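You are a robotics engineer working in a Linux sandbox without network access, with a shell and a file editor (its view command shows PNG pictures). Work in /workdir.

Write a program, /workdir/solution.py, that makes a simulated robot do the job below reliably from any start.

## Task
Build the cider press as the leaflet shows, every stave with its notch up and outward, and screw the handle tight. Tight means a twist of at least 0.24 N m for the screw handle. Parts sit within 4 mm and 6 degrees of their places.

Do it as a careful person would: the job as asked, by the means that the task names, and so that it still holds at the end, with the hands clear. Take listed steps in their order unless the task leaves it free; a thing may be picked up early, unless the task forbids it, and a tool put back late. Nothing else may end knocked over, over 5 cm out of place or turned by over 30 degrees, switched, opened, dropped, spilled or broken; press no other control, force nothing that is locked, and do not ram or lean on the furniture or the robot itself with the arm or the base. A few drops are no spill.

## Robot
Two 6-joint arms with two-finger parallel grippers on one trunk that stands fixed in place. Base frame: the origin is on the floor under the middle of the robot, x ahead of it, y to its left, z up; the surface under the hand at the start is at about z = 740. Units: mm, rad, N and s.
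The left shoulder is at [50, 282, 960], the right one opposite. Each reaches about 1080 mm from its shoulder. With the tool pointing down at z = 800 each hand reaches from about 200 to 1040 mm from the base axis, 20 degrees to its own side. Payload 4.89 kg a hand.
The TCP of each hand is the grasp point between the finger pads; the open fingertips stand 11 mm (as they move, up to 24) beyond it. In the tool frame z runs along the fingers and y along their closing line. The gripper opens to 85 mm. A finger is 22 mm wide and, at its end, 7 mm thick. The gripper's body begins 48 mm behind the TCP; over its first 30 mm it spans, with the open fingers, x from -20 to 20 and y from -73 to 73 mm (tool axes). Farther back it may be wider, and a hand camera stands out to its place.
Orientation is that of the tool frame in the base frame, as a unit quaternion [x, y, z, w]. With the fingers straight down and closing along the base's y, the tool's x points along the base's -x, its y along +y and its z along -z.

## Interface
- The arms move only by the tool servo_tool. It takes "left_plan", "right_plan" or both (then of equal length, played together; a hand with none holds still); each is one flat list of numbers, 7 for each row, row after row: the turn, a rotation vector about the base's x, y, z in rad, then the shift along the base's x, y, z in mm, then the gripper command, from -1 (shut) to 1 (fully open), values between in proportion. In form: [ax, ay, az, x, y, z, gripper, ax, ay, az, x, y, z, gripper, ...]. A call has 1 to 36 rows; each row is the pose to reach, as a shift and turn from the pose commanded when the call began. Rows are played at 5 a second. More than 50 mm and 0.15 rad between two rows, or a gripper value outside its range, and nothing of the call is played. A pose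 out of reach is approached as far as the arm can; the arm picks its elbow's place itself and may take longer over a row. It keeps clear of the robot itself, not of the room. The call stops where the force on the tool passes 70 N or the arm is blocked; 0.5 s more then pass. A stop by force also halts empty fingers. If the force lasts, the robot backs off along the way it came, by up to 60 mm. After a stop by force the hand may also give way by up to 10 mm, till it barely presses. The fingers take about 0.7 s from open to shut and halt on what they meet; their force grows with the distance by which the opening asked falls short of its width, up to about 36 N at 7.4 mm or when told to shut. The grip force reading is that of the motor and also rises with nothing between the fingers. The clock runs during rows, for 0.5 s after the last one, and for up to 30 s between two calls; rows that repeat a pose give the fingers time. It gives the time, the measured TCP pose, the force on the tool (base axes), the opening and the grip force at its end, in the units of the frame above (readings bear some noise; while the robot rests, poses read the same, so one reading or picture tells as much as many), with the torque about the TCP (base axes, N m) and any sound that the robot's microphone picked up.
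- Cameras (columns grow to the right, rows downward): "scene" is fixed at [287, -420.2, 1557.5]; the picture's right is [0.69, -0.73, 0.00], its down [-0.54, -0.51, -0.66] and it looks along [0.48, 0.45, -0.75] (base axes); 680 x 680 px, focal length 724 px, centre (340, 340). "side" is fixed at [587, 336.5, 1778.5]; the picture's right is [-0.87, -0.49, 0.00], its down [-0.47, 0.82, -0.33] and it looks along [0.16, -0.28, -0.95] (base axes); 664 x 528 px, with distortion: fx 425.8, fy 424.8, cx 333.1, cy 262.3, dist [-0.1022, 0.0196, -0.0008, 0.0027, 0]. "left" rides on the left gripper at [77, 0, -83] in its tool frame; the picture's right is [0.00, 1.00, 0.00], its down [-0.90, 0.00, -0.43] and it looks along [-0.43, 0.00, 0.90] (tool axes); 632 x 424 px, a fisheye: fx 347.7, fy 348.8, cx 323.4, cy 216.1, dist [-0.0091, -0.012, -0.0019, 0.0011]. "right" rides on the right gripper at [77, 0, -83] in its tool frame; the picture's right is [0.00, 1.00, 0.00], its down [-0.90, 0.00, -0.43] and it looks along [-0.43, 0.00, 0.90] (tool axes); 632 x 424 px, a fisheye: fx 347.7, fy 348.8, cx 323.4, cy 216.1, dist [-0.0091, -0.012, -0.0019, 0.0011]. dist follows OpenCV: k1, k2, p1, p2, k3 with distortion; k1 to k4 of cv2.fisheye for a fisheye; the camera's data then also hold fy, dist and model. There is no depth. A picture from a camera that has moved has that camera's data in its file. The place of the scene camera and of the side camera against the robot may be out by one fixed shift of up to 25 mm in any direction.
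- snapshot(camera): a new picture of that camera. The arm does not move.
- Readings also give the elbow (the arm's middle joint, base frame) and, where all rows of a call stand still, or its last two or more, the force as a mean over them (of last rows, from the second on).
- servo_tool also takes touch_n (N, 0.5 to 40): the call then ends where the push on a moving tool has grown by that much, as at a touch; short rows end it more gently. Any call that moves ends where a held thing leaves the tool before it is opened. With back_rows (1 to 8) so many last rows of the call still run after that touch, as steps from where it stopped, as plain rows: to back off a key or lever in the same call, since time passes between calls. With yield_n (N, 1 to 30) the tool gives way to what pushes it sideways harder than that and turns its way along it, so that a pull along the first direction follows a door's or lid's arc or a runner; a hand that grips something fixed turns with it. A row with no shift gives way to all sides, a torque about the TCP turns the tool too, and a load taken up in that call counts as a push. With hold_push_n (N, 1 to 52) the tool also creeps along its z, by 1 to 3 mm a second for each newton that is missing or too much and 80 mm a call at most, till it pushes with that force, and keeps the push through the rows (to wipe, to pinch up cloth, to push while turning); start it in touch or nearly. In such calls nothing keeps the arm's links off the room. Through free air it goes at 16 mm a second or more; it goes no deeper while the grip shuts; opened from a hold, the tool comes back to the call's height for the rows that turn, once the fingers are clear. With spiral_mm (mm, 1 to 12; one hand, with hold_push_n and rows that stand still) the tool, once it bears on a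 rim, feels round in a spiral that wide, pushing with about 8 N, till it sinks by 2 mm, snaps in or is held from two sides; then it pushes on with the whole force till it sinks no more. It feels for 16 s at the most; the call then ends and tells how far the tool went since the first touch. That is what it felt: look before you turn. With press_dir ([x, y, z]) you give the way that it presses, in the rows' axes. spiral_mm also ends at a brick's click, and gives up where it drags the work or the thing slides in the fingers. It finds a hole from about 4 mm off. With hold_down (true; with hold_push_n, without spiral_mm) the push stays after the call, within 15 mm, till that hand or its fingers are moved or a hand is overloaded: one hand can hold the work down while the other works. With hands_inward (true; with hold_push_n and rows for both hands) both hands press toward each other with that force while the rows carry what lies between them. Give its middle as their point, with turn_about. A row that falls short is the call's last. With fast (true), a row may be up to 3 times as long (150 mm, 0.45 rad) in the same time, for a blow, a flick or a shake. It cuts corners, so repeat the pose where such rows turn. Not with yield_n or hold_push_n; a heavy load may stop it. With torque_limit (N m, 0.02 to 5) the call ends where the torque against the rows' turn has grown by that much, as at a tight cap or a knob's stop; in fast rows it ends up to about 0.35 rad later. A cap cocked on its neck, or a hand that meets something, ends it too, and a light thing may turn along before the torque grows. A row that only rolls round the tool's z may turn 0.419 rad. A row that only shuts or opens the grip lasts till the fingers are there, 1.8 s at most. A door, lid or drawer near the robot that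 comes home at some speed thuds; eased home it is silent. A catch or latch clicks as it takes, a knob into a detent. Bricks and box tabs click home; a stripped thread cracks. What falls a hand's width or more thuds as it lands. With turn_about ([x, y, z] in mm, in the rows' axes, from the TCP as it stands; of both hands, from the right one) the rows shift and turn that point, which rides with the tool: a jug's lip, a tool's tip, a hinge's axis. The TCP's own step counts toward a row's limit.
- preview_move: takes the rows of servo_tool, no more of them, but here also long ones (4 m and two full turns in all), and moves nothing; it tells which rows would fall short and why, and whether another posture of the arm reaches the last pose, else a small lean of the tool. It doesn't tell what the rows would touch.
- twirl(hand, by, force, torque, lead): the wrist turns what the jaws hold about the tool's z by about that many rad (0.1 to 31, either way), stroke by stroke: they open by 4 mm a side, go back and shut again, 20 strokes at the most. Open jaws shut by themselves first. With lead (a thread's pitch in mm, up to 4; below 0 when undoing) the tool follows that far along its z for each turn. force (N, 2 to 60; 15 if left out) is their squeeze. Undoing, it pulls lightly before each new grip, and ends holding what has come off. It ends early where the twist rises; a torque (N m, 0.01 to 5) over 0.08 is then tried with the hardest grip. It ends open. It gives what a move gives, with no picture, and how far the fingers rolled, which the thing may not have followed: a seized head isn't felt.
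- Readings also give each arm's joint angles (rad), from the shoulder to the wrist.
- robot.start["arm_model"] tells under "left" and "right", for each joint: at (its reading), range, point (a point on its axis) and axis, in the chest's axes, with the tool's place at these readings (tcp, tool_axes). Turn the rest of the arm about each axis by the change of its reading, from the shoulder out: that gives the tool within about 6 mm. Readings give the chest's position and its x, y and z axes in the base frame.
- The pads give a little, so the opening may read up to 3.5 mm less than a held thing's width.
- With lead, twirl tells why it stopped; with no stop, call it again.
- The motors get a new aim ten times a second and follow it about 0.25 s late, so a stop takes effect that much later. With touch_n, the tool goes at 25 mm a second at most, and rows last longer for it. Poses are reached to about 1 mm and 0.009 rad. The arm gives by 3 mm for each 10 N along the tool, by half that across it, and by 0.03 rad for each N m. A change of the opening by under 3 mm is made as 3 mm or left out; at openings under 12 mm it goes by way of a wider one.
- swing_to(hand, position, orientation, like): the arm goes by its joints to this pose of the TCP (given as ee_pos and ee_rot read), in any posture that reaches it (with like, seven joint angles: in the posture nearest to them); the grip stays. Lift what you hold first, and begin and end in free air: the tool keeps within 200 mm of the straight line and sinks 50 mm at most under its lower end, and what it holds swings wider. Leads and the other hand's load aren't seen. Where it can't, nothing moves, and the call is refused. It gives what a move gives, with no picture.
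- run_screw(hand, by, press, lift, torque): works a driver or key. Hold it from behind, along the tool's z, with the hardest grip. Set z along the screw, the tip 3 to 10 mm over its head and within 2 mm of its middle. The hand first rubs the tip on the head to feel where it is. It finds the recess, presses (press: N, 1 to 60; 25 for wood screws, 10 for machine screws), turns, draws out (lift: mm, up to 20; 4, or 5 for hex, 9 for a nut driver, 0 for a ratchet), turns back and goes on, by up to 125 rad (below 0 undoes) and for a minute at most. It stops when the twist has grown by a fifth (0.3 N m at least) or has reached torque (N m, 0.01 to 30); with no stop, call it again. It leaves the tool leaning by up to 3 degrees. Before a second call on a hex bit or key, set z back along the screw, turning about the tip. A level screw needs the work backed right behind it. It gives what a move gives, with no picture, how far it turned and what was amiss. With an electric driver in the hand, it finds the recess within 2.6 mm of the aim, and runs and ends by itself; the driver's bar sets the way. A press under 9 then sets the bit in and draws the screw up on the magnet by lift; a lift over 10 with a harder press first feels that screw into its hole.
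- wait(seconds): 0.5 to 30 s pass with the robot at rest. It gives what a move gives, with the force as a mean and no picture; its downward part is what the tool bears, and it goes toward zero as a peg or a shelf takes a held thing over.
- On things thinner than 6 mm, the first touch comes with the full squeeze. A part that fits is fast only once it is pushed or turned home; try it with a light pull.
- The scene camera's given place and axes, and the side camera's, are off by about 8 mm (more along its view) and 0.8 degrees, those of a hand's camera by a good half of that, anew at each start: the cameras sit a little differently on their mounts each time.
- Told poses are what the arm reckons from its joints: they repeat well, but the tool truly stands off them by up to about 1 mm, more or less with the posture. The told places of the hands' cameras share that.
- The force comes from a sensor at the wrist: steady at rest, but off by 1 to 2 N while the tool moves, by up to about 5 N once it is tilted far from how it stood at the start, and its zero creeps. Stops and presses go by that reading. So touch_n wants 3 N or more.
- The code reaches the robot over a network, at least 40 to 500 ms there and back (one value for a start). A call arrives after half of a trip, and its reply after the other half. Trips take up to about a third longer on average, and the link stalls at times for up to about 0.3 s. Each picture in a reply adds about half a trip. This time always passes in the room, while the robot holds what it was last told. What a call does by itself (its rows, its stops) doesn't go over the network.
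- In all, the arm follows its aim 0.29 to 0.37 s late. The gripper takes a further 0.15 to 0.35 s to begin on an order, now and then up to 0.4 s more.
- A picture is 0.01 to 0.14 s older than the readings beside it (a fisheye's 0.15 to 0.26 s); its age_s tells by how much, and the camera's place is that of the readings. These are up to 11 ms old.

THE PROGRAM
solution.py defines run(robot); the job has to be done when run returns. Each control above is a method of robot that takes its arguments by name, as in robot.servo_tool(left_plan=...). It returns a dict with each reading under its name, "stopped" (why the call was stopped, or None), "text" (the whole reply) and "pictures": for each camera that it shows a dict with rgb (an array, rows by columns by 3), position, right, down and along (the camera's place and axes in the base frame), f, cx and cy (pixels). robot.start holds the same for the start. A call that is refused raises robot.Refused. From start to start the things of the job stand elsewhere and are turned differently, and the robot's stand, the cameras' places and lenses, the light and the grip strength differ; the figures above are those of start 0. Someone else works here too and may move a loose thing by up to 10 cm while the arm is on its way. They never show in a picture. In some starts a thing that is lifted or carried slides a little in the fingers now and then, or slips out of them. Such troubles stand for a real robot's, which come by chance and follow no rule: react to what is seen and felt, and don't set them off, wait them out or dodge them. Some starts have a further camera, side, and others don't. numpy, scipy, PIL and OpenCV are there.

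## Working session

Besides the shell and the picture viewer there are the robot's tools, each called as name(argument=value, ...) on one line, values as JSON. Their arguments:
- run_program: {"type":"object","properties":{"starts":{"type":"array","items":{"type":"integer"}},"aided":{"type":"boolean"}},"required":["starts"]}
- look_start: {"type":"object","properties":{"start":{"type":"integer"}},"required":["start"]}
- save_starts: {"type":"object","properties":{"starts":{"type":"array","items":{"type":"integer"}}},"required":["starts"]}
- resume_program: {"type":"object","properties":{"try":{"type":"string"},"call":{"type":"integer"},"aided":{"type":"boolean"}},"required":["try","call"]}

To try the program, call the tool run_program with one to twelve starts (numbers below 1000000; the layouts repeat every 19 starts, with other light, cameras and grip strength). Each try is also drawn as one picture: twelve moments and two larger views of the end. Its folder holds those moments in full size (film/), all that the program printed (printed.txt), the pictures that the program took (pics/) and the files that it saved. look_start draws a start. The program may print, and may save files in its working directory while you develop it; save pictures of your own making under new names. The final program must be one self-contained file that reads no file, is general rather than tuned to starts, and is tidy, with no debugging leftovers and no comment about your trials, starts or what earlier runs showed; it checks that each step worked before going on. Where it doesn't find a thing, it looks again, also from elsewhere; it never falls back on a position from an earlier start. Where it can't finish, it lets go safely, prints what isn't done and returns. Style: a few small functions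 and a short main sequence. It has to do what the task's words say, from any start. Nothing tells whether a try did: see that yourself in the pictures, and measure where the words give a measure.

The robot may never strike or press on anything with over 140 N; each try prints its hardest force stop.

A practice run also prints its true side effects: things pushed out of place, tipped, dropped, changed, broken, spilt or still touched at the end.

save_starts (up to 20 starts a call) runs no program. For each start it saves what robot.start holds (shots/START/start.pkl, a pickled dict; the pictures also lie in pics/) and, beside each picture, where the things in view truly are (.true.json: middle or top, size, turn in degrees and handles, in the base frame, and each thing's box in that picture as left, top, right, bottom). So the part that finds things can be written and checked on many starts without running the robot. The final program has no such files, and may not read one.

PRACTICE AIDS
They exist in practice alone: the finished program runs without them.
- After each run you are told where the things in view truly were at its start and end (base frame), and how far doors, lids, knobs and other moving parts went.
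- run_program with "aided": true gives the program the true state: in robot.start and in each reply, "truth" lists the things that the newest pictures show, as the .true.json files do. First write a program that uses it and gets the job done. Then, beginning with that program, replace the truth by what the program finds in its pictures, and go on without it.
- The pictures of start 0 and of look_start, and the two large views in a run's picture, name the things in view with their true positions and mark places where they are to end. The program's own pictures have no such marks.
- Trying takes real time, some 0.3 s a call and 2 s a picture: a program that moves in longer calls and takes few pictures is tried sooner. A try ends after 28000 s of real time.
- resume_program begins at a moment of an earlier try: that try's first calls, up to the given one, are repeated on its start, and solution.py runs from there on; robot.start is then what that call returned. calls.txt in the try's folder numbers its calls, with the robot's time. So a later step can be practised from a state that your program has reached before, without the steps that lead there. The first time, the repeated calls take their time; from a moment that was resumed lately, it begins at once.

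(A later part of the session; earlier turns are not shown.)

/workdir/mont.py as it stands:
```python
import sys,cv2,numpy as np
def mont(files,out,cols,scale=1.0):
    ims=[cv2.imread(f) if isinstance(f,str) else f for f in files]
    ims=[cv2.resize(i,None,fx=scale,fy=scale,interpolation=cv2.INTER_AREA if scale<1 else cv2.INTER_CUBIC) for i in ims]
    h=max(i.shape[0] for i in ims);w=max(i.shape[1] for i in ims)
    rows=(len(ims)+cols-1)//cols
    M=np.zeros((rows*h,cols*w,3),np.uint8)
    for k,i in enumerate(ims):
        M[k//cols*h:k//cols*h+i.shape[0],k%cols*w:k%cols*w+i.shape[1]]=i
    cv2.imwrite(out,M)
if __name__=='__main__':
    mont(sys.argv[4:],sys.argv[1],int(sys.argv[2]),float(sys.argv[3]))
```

View /workdir/v/a.png

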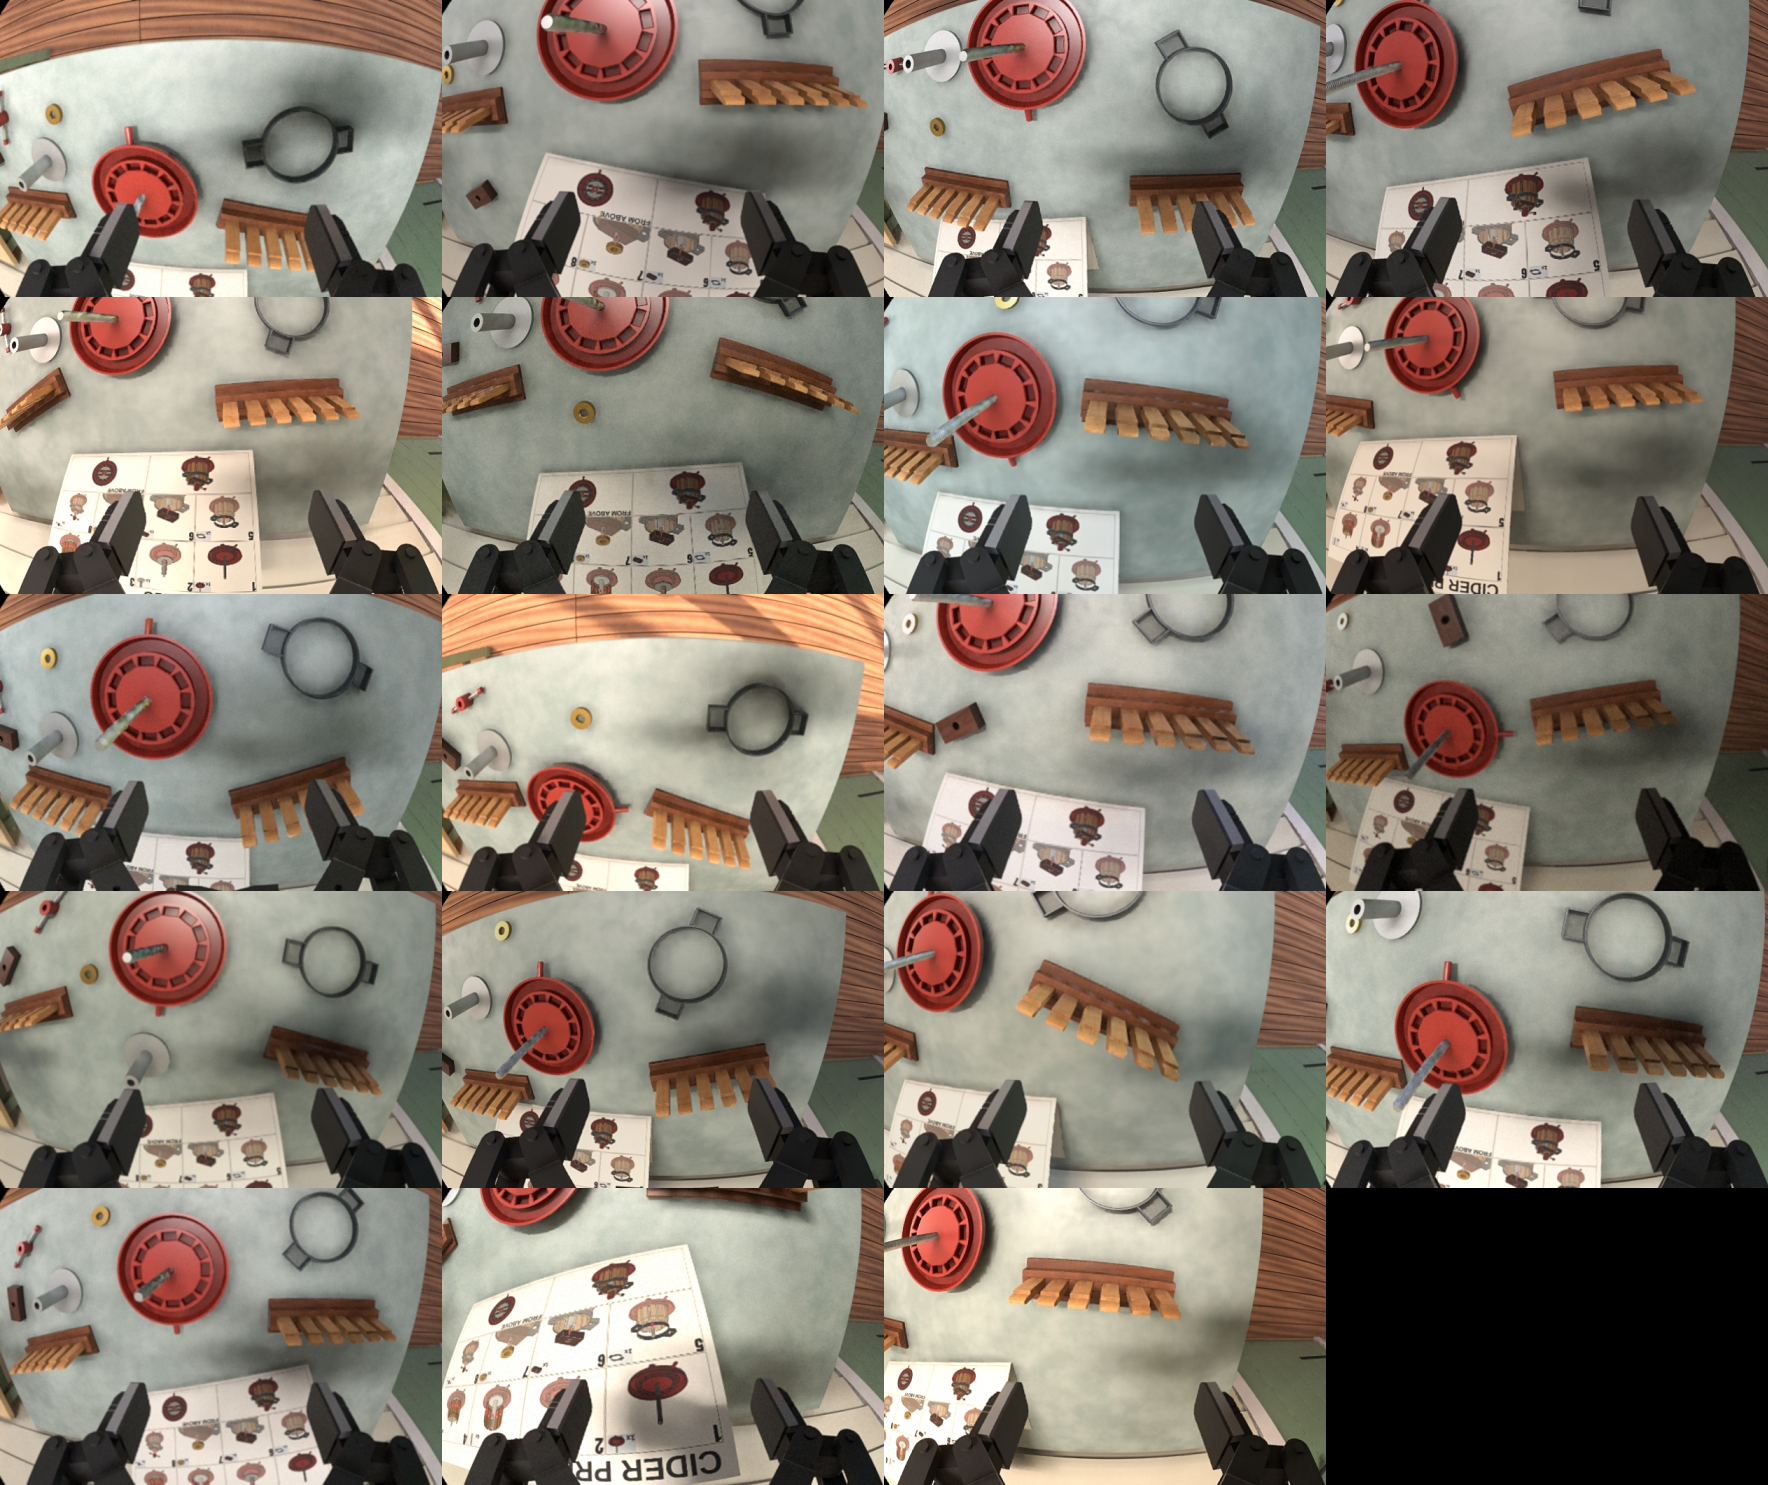

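View /workdir/v/b.png

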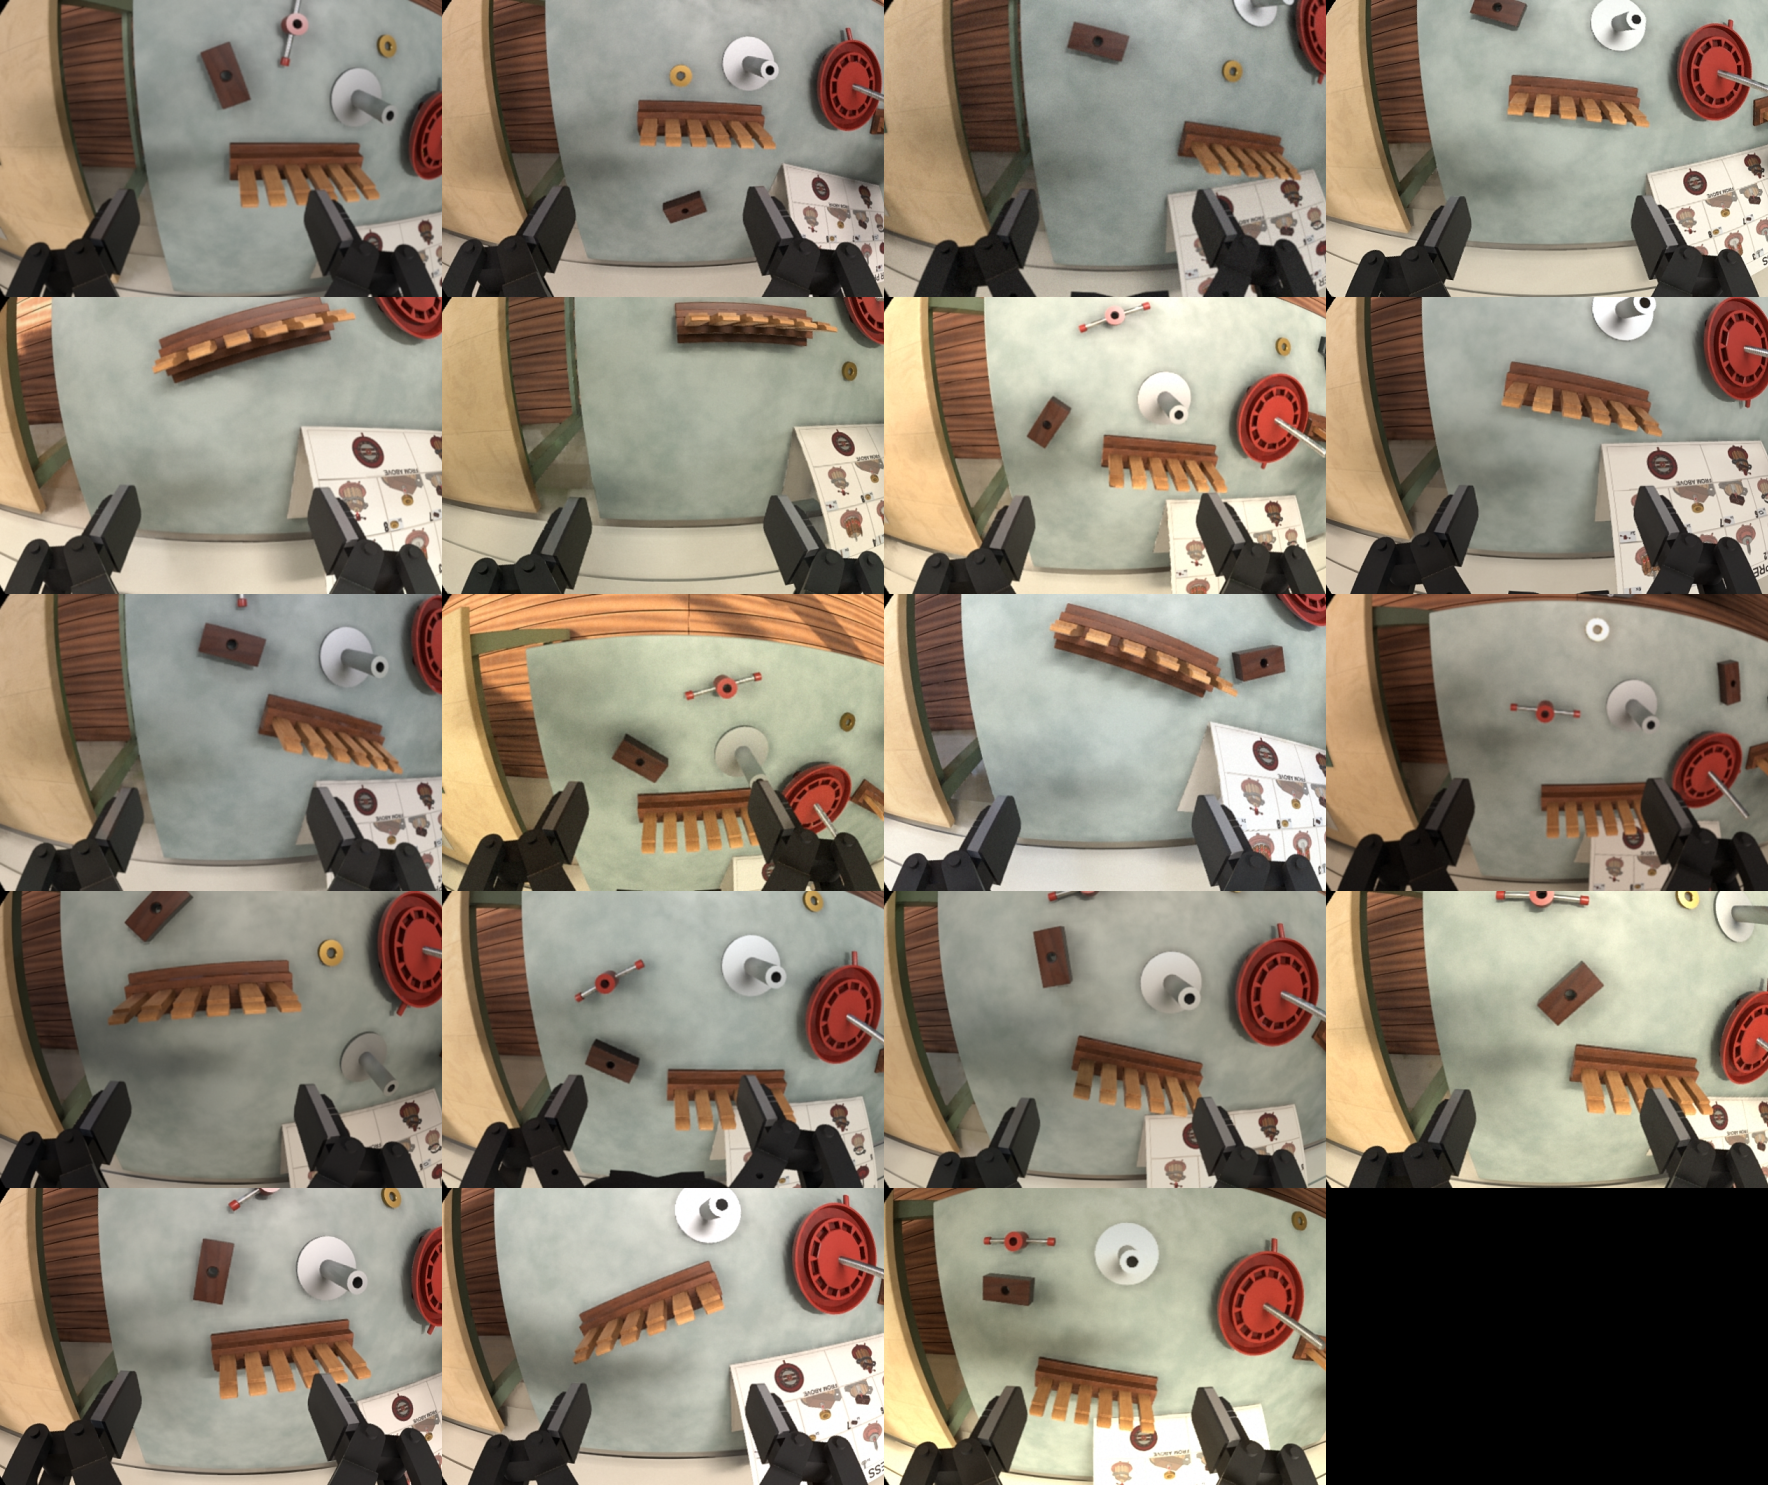

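```bash
cd /workdir; mkdir -p dev; cat > dev/base0.py <<'E'
import numpy as np, pickle, cv2, time
from scipy.spatial.transform import Rotation as Rot
R0=np.diag([-1.,1,-1])
def rz(a): return Rot.from_rotvec([0,0,a]).as_matrix()
def ry(a): return Rot.from_rotvec([0,a,0]).as_matrix()
def rx(a): return Rot.from_rotvec([a,0,0]).as_matrix()
CAM_P=np.array([77.,0,-83]); 
CAM_R=np.array([[0,1,0],[-.9028,0,-.4301],[-.4301,0,.9028]]).T
class Arm:
    def __init__(s,robot,h):
        s.r=robot;s.h=h;s.last=robot.start;s.sync();s.g=1.
    def pose(s):
        return np.array(s.last[s.h+'_ee_pos']),Rot.from_quat(s.last[s.h+'_ee_rot']).as_matrix()
    def sync(s): s.p,s.R=s.pose()
    def go(s,p,R=None,g=None,step=40,astep=.13,hold=0,**kw):
        R=s.R if R is None else R; g=s.g if g is None else g
        p=np.array(p,float)
        while True:
            dp=p-s.p; rv=Rot.from_matrix(R@s.R.T).as_rotvec()
            n=max(1,int(np.ceil(max(np.linalg.norm(dp)/step,np.linalg.norm(rv)/astep))))
            m=min(n,36-hold)
            rows=[[*(rv*k/n),*(dp*k/n),g] for k in range(1,m+1)]
            rows+= [rows[-1]]*hold
            s.last=s.r.servo_tool(**{s.h+'_plan':[float(x) for r in rows for x in r]},**kw)
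            s.g=g
            if s.last['stopped']:
                print('STOP',s.last['stopped']); s.sync(); return s.last
            s.p=s.p+dp*m/n; s.R=Rot.from_rotvec(rv*m/n).as_matrix()@s.R
            if m==n: return s.last
    def grip(s,w,hold=2):
        return s.go(s.p,g=max(-1,min(1,w/42.5-1)),hold=hold)
    def view(s,target,dist,yaw=0,pitch=0):
        R=rz(yaw)@ry(-pitch)@R0
        C=R@CAM_R
        return np.array(target)-dist*C[:,2]-R@CAM_P,R
LOG=[]
def snap(robot,cam,tag):
    r=robot.snapshot(camera=cam)
    LOG.append((tag,cam,r))
    cv2.imwrite(f'my_{tag}.png',r['pictures'][cam]['rgb'][:,:,::-1])
    return r
def dump():
    pickle.dump(LOG,open('log.pkl','wb'))
E
cat > dev/e1.py <<'E'
def run(robot):
    print(robot.start.keys())
    L=Arm(robot,'left');R=Arm(robot,'right')
    t=time.time()
    r=R.go(R.p+[0,0,20]); print(r['text'],r.keys(),list(r['pictures']),time.time()-t)
    pan=np.array([752,99,790.])
    d=np.radians
    def look(A,tag,target,dist,yaw=0,pitch=0):
        p,Rm=A.view(target,dist,d(yaw),d(pitch))
        z=max(1020,p[2]); 
        A.go([*A.p[:2],max(A.p[2],1020)]); A.go([*p[:2],z],Rm); r=A.go(p,Rm,hold=2)
        print(tag,p.round(1),A.pose()[0],r['time_s'],r[A.h+'_joint angles'])
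        r=snap(robot,A.h,tag)
        return r
    r=look(L,'pan1',pan,300,0,-25); print(r['text'])
    look(L,'pan2',pan,280,0,15)
    look(L,'hoop1',[680,374,750],180,0,-25)
    look(L,'hoop2',[680,374,750],200,0,25)
    look(L,'st1',[850,334,840],150,-15,35)
    look(L,'st2',[878,444,840],140,-75,35)
    look(L,'leaf',[1020,100,860],280,0,20)
    L.go([*L.p[:2],1050]);L.go([560,380,1050],R0)
    look(R,'plate1',[714,-131,840],150,0,-25)
    look(R,'plate2',[714,-131,800],180,0,25)
    look(R,'block1',[688,-355,768],150,0,-25)
    look(R,'handle1',[610,-265,760],150,0,-25)
    look(R,'handle2',[610,-265,760],150,0,25)
    look(R,'washer1',[600,-70,750],150,0,-25)
    dump()
E
cat dev/base0.py dev/e1.py > solution.py
```

```text
(no output)
```

run_program(starts=[0], aided=true)

```text
start 0: the program ran to its end; ended at 80 s after 55 calls; force stops 0; side effects: none; picture: runs/003_start0/film.png
truly, at the start (base frame, mm): cider press pan middle [752.0, 99.0, 840.0], turned -85.0 degrees; basket stave middle [878.0, 444.0, 806.0], turned 165.0 degrees; basket stave middle [869.0, 408.0, 806.0], turned 165.0 degrees; basket stave middle [859.0, 371.0, 806.0], turned 165.0 degrees; basket stave middle [849.0, 334.0, 806.0], turned 165.0 degrees; basket stave middle [840.0, 297.0, 806.0], turned 165.0 degrees; basket stave middle [830.0, 260.0, 806.0], turned 165.0 degrees; basket stave middle [834.0, -132.0, 806.0], turned -179.0 degrees; basket stave middle [834.0, -170.0, 806.0], turned -179.0 degrees; basket stave middle [835.0, -208.0, 806.0], turned -179.0 degrees; basket stave middle [835.0, -246.0, 806.0], turned -179.0 degrees; basket stave middle [835.0, -284.0, 806.0], turned -179.0 degrees; basket stave middle [836.0, -322.0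, 806.0], turned -179.0 degrees; basket hoop middle [680.0, 374.0, 750.0], turned 100.0 degrees; pressing plate middle [714.0, -131.0, 792.0], turned -87.0 degrees; pressing block middle [688.0, -355.0, 754.0], turned 21.0 degrees
truly, at the end (base frame, mm): cider press pan middle [752.0, 99.0, 840.0], turned -85.0 degrees; basket stave middle [878.0, 444.0, 806.0], turned 165.0 degrees; basket stave middle [869.0, 408.0, 806.0], turned 165.0 degrees; basket stave middle [859.0, 371.0, 806.0], turned 165.0 degrees; basket stave middle [849.0, 334.0, 806.0], turned 165.0 degrees; basket stave middle [840.0, 297.0, 806.0], turned 165.0 degrees; basket stave middle [830.0, 260.0, 806.0], turned 165.0 degrees; basket stave middle [834.0, -132.0, 806.0], turned -179.0 degrees; basket stave middle [834.0, -170.0, 806.0], turned -179.0 degrees; basket stave middle [835.0, -208.0, 806.0], turned -179.0 degrees; basket stave middle [835.0, -246.0, 806.0], turned -179.0 degrees; basket stave middle [835.0, -284.0, 806.0], turned -179.0 degrees; basket stave middle [836.0, -322.0, 806.0], turned -179.0 degrees; basket hoop middle [680.0, 374.0, 750.0], turned 100.0 degrees; pressing plate middle [714.0, -131.0, 792.0], turned -87.0 degrees; pressing block middle [688.0, -355.0, 754.0], turned 21.0 degrees
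 1.0, 0.0, 0.0]
left_contact_force: [-0.1, 0.1, -0.2]
left_wrist_torque: [-0.01, -0.01, 0.0]
left_width: 85.2
left_finger_force: 0.0
left_joint angles: [0.072, 0.155, 0.0, 1.682, 1.84, 1.571, 0.072]
left_elbow: [125.0, 408.0, 1379.9]
right_ee_pos: [715.0, -357.4, 1050.3]
right_ee_rot: [0.0, 1.0, -0.002, 0.001]
right_contact_force: [-0.4, -0.1, -0.5]
right_wrist_torque: [0.0, -0.08, -0.01]
right_width: 85.2
right_finger_force: 0.1
right_joint angles: [-0.108, 0.379, 0.0, 1.353, 1.733, 1.574, -0.11]
right_elbow: [216.9, -430.1, 1355.1]
right joints allow a turn about the tool's z of: [3.142, -2.793]
chest position: [0.2, 0.0, 959.9]
chest axes: [[1.0, 0.0, 0.0], [0.0, 1.0, 0.0], [0.0, 0.0, 1.0]] dict_keys(['stopped', 'text', 'time_s', 'left_ee_pos', 'left_ee_rot', 'left_contact_force', 'left_wrist_torque', 'left_width', 'left_finger_force', 'left_joint angles', 'left_elbow', 'right_ee_pos', 'right_ee_rot', 'right_contact_force', 'right_wrist_torque', 'right_width', 'right_finger_force', 'right_joint angles', 'right_elbow', "right joints allow a turn about the tool's z of", 'chest position', 'chest axes', 'truth', 'pictures']) [] 0.4739720821380615
pan1 [784.2  99.  982.2] [765.1 114.2 982.7] 6.1 [0.209, 1.033, 0.0, 0.367, 1.014, 1.492, 0.192]
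taken
pan2 [666.1  99.  942.8] [647.3 113.9 943.3] 11.1 [0.311, 0.377, 0.0, 1.756, 2.423, 1.662, 0.293]
hoop1 [713.2 374.  822.2] [693.7 388.8 823.2] 16.5 [-0.143, 0.723, 0.0, 1.367, 1.702, 1.625, -0.131]
hoop2 [630.6 374.  834.6] [611.3 388.6 835.1] 22.5 [-0.237, 0.375, 0.0, 2.304, 3.147, 1.463, -0.211]
st1 [830.8 339.1 890.1] [811.5 354.1 890.8] 28.2 [-0.178, 0.606, 0.0, 1.773, 2.985, 1.306, -0.356]
st2 [875.1 454.8 885.2] [855.6 469.6 885.9] 34.2 [-0.422, 0.826, 0.0, 1.159, 1.861, 0.922, -1.773]
leaf [ 921.1  100.  1004.7] [ 902.   114.8 1005.8] 40.2 [0.22, 0.841, 0.0, 0.862, 2.087, 1.653, 0.208]
plate1 [ 747.5 -131.   882.2] [ 747.3 -130.9  882.1] 49.2 [0.192, 0.972, 0.0, 0.742, 1.285, 1.491, 0.171]
plate2 [ 680.  -131.   871.9] [ 680.  -131.5  872.4] 54.9 [0.279, 0.517, 0.0, 1.841, 2.777, 1.686, 0.253]
block1 [ 721.5 -355.   810.2] [ 721.8 -355.1  810.5] 61.0 [-0.091, 0.829, 0.0, 1.206, 1.6, 1.607, -0.086]
handle1 [ 643.5 -265.   802.2] [ 643.6 -264.9  802.2] 66.7 [0.03, 0.703, 0.0, 1.464, 1.733, 1.557, 0.026]
handle2 [ 599.2 -265.   812.8] [ 599.  -264.9  812.9] 73.1 [0.049, 0.445, 0.0, 2.248, 3.129, 1.593, 0.044]
washer1 [633.5 -70.  792.2] [633.4 -69.7 792. ] 79.6 [0.302, 0.838, 0.0, 1.244, 1.665, 1.445, 0.276]
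```

```bash
cd /workdir; ls runs/003_start0 runs/003_start0/pics; head -20 runs/003_start0/calls.txt; cd runs/003_start0; python3 ../../mont.py ../../v/a.png 2 1.5 my_pan1.png my_pan2.png my_hoop1.png my_hoop2.png my_st1.png my_st2.png;  python3 ../../mont.py ../../v/b.png 2 1.5 my_plate1.png my_plate2.png my_block1.png my_handle1.png my_handle2.png my_washer1.png; python3 -c "
import cv2
i=cv2.imread('my_leaf.png');cv2.imwrite('../../v/c.png',cv2.resize(i[::-1,::-1],None,fx=2.8,fy=2.8,interpolation=cv2.INTER_CUBIC))"
```

```text
runs/003_start0:
calls.txt
film
film.png
log.pkl
my_block1.png
my_handle1.png
my_handle2.png
my_hoop1.png
my_hoop2.png
my_leaf.png
my_pan1.png
my_pan2.png
my_plate1.png
my_plate2.png
my_st1.png
my_st2.png
my_washer1.png
pics
printed.txt
solution.py

runs/003_start0/pics:
000_left.json
000_left.png
000_right.json
000_right.png
000_scene.json
000_scene.png
000_side.json
000_side.png
006_left.json
006_left.png
011_left.json
011_left.png
016_left.json
016_left.png
021_left.json
021_left.png
026_left.json
026_left.png
031_left.json
031_left.png
036_left.json
036_left.png
043_right.json
043_right.png
048_right.json
048_right.png
053_right.json
053_right.png
058_right.json
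058_right.png
063_right.json
063_right.png
068_right.json
068_right.png
1 1.5 s servo_tool
2 2.4 s servo_tool
3 4.7 s servo_tool
4 6.1 s servo_tool
5 6.2 s snapshot
6 7.4 s servo_tool
7 9.6 s servo_tool
8 11.1 s servo_tool
9 11.2 s snapshot
10 12.3 s servo_tool
11 14.4 s servo_tool
12 16.5 s servo_tool
13 16.6 s snapshot
14 18.4 s servo_tool
15 20.4 s servo_tool
16 22.5 s servo_tool
17 22.6 s snapshot
18 24.4 s servo_tool
19 26.3 s servo_tool
20 28.2 s servo_tool
```

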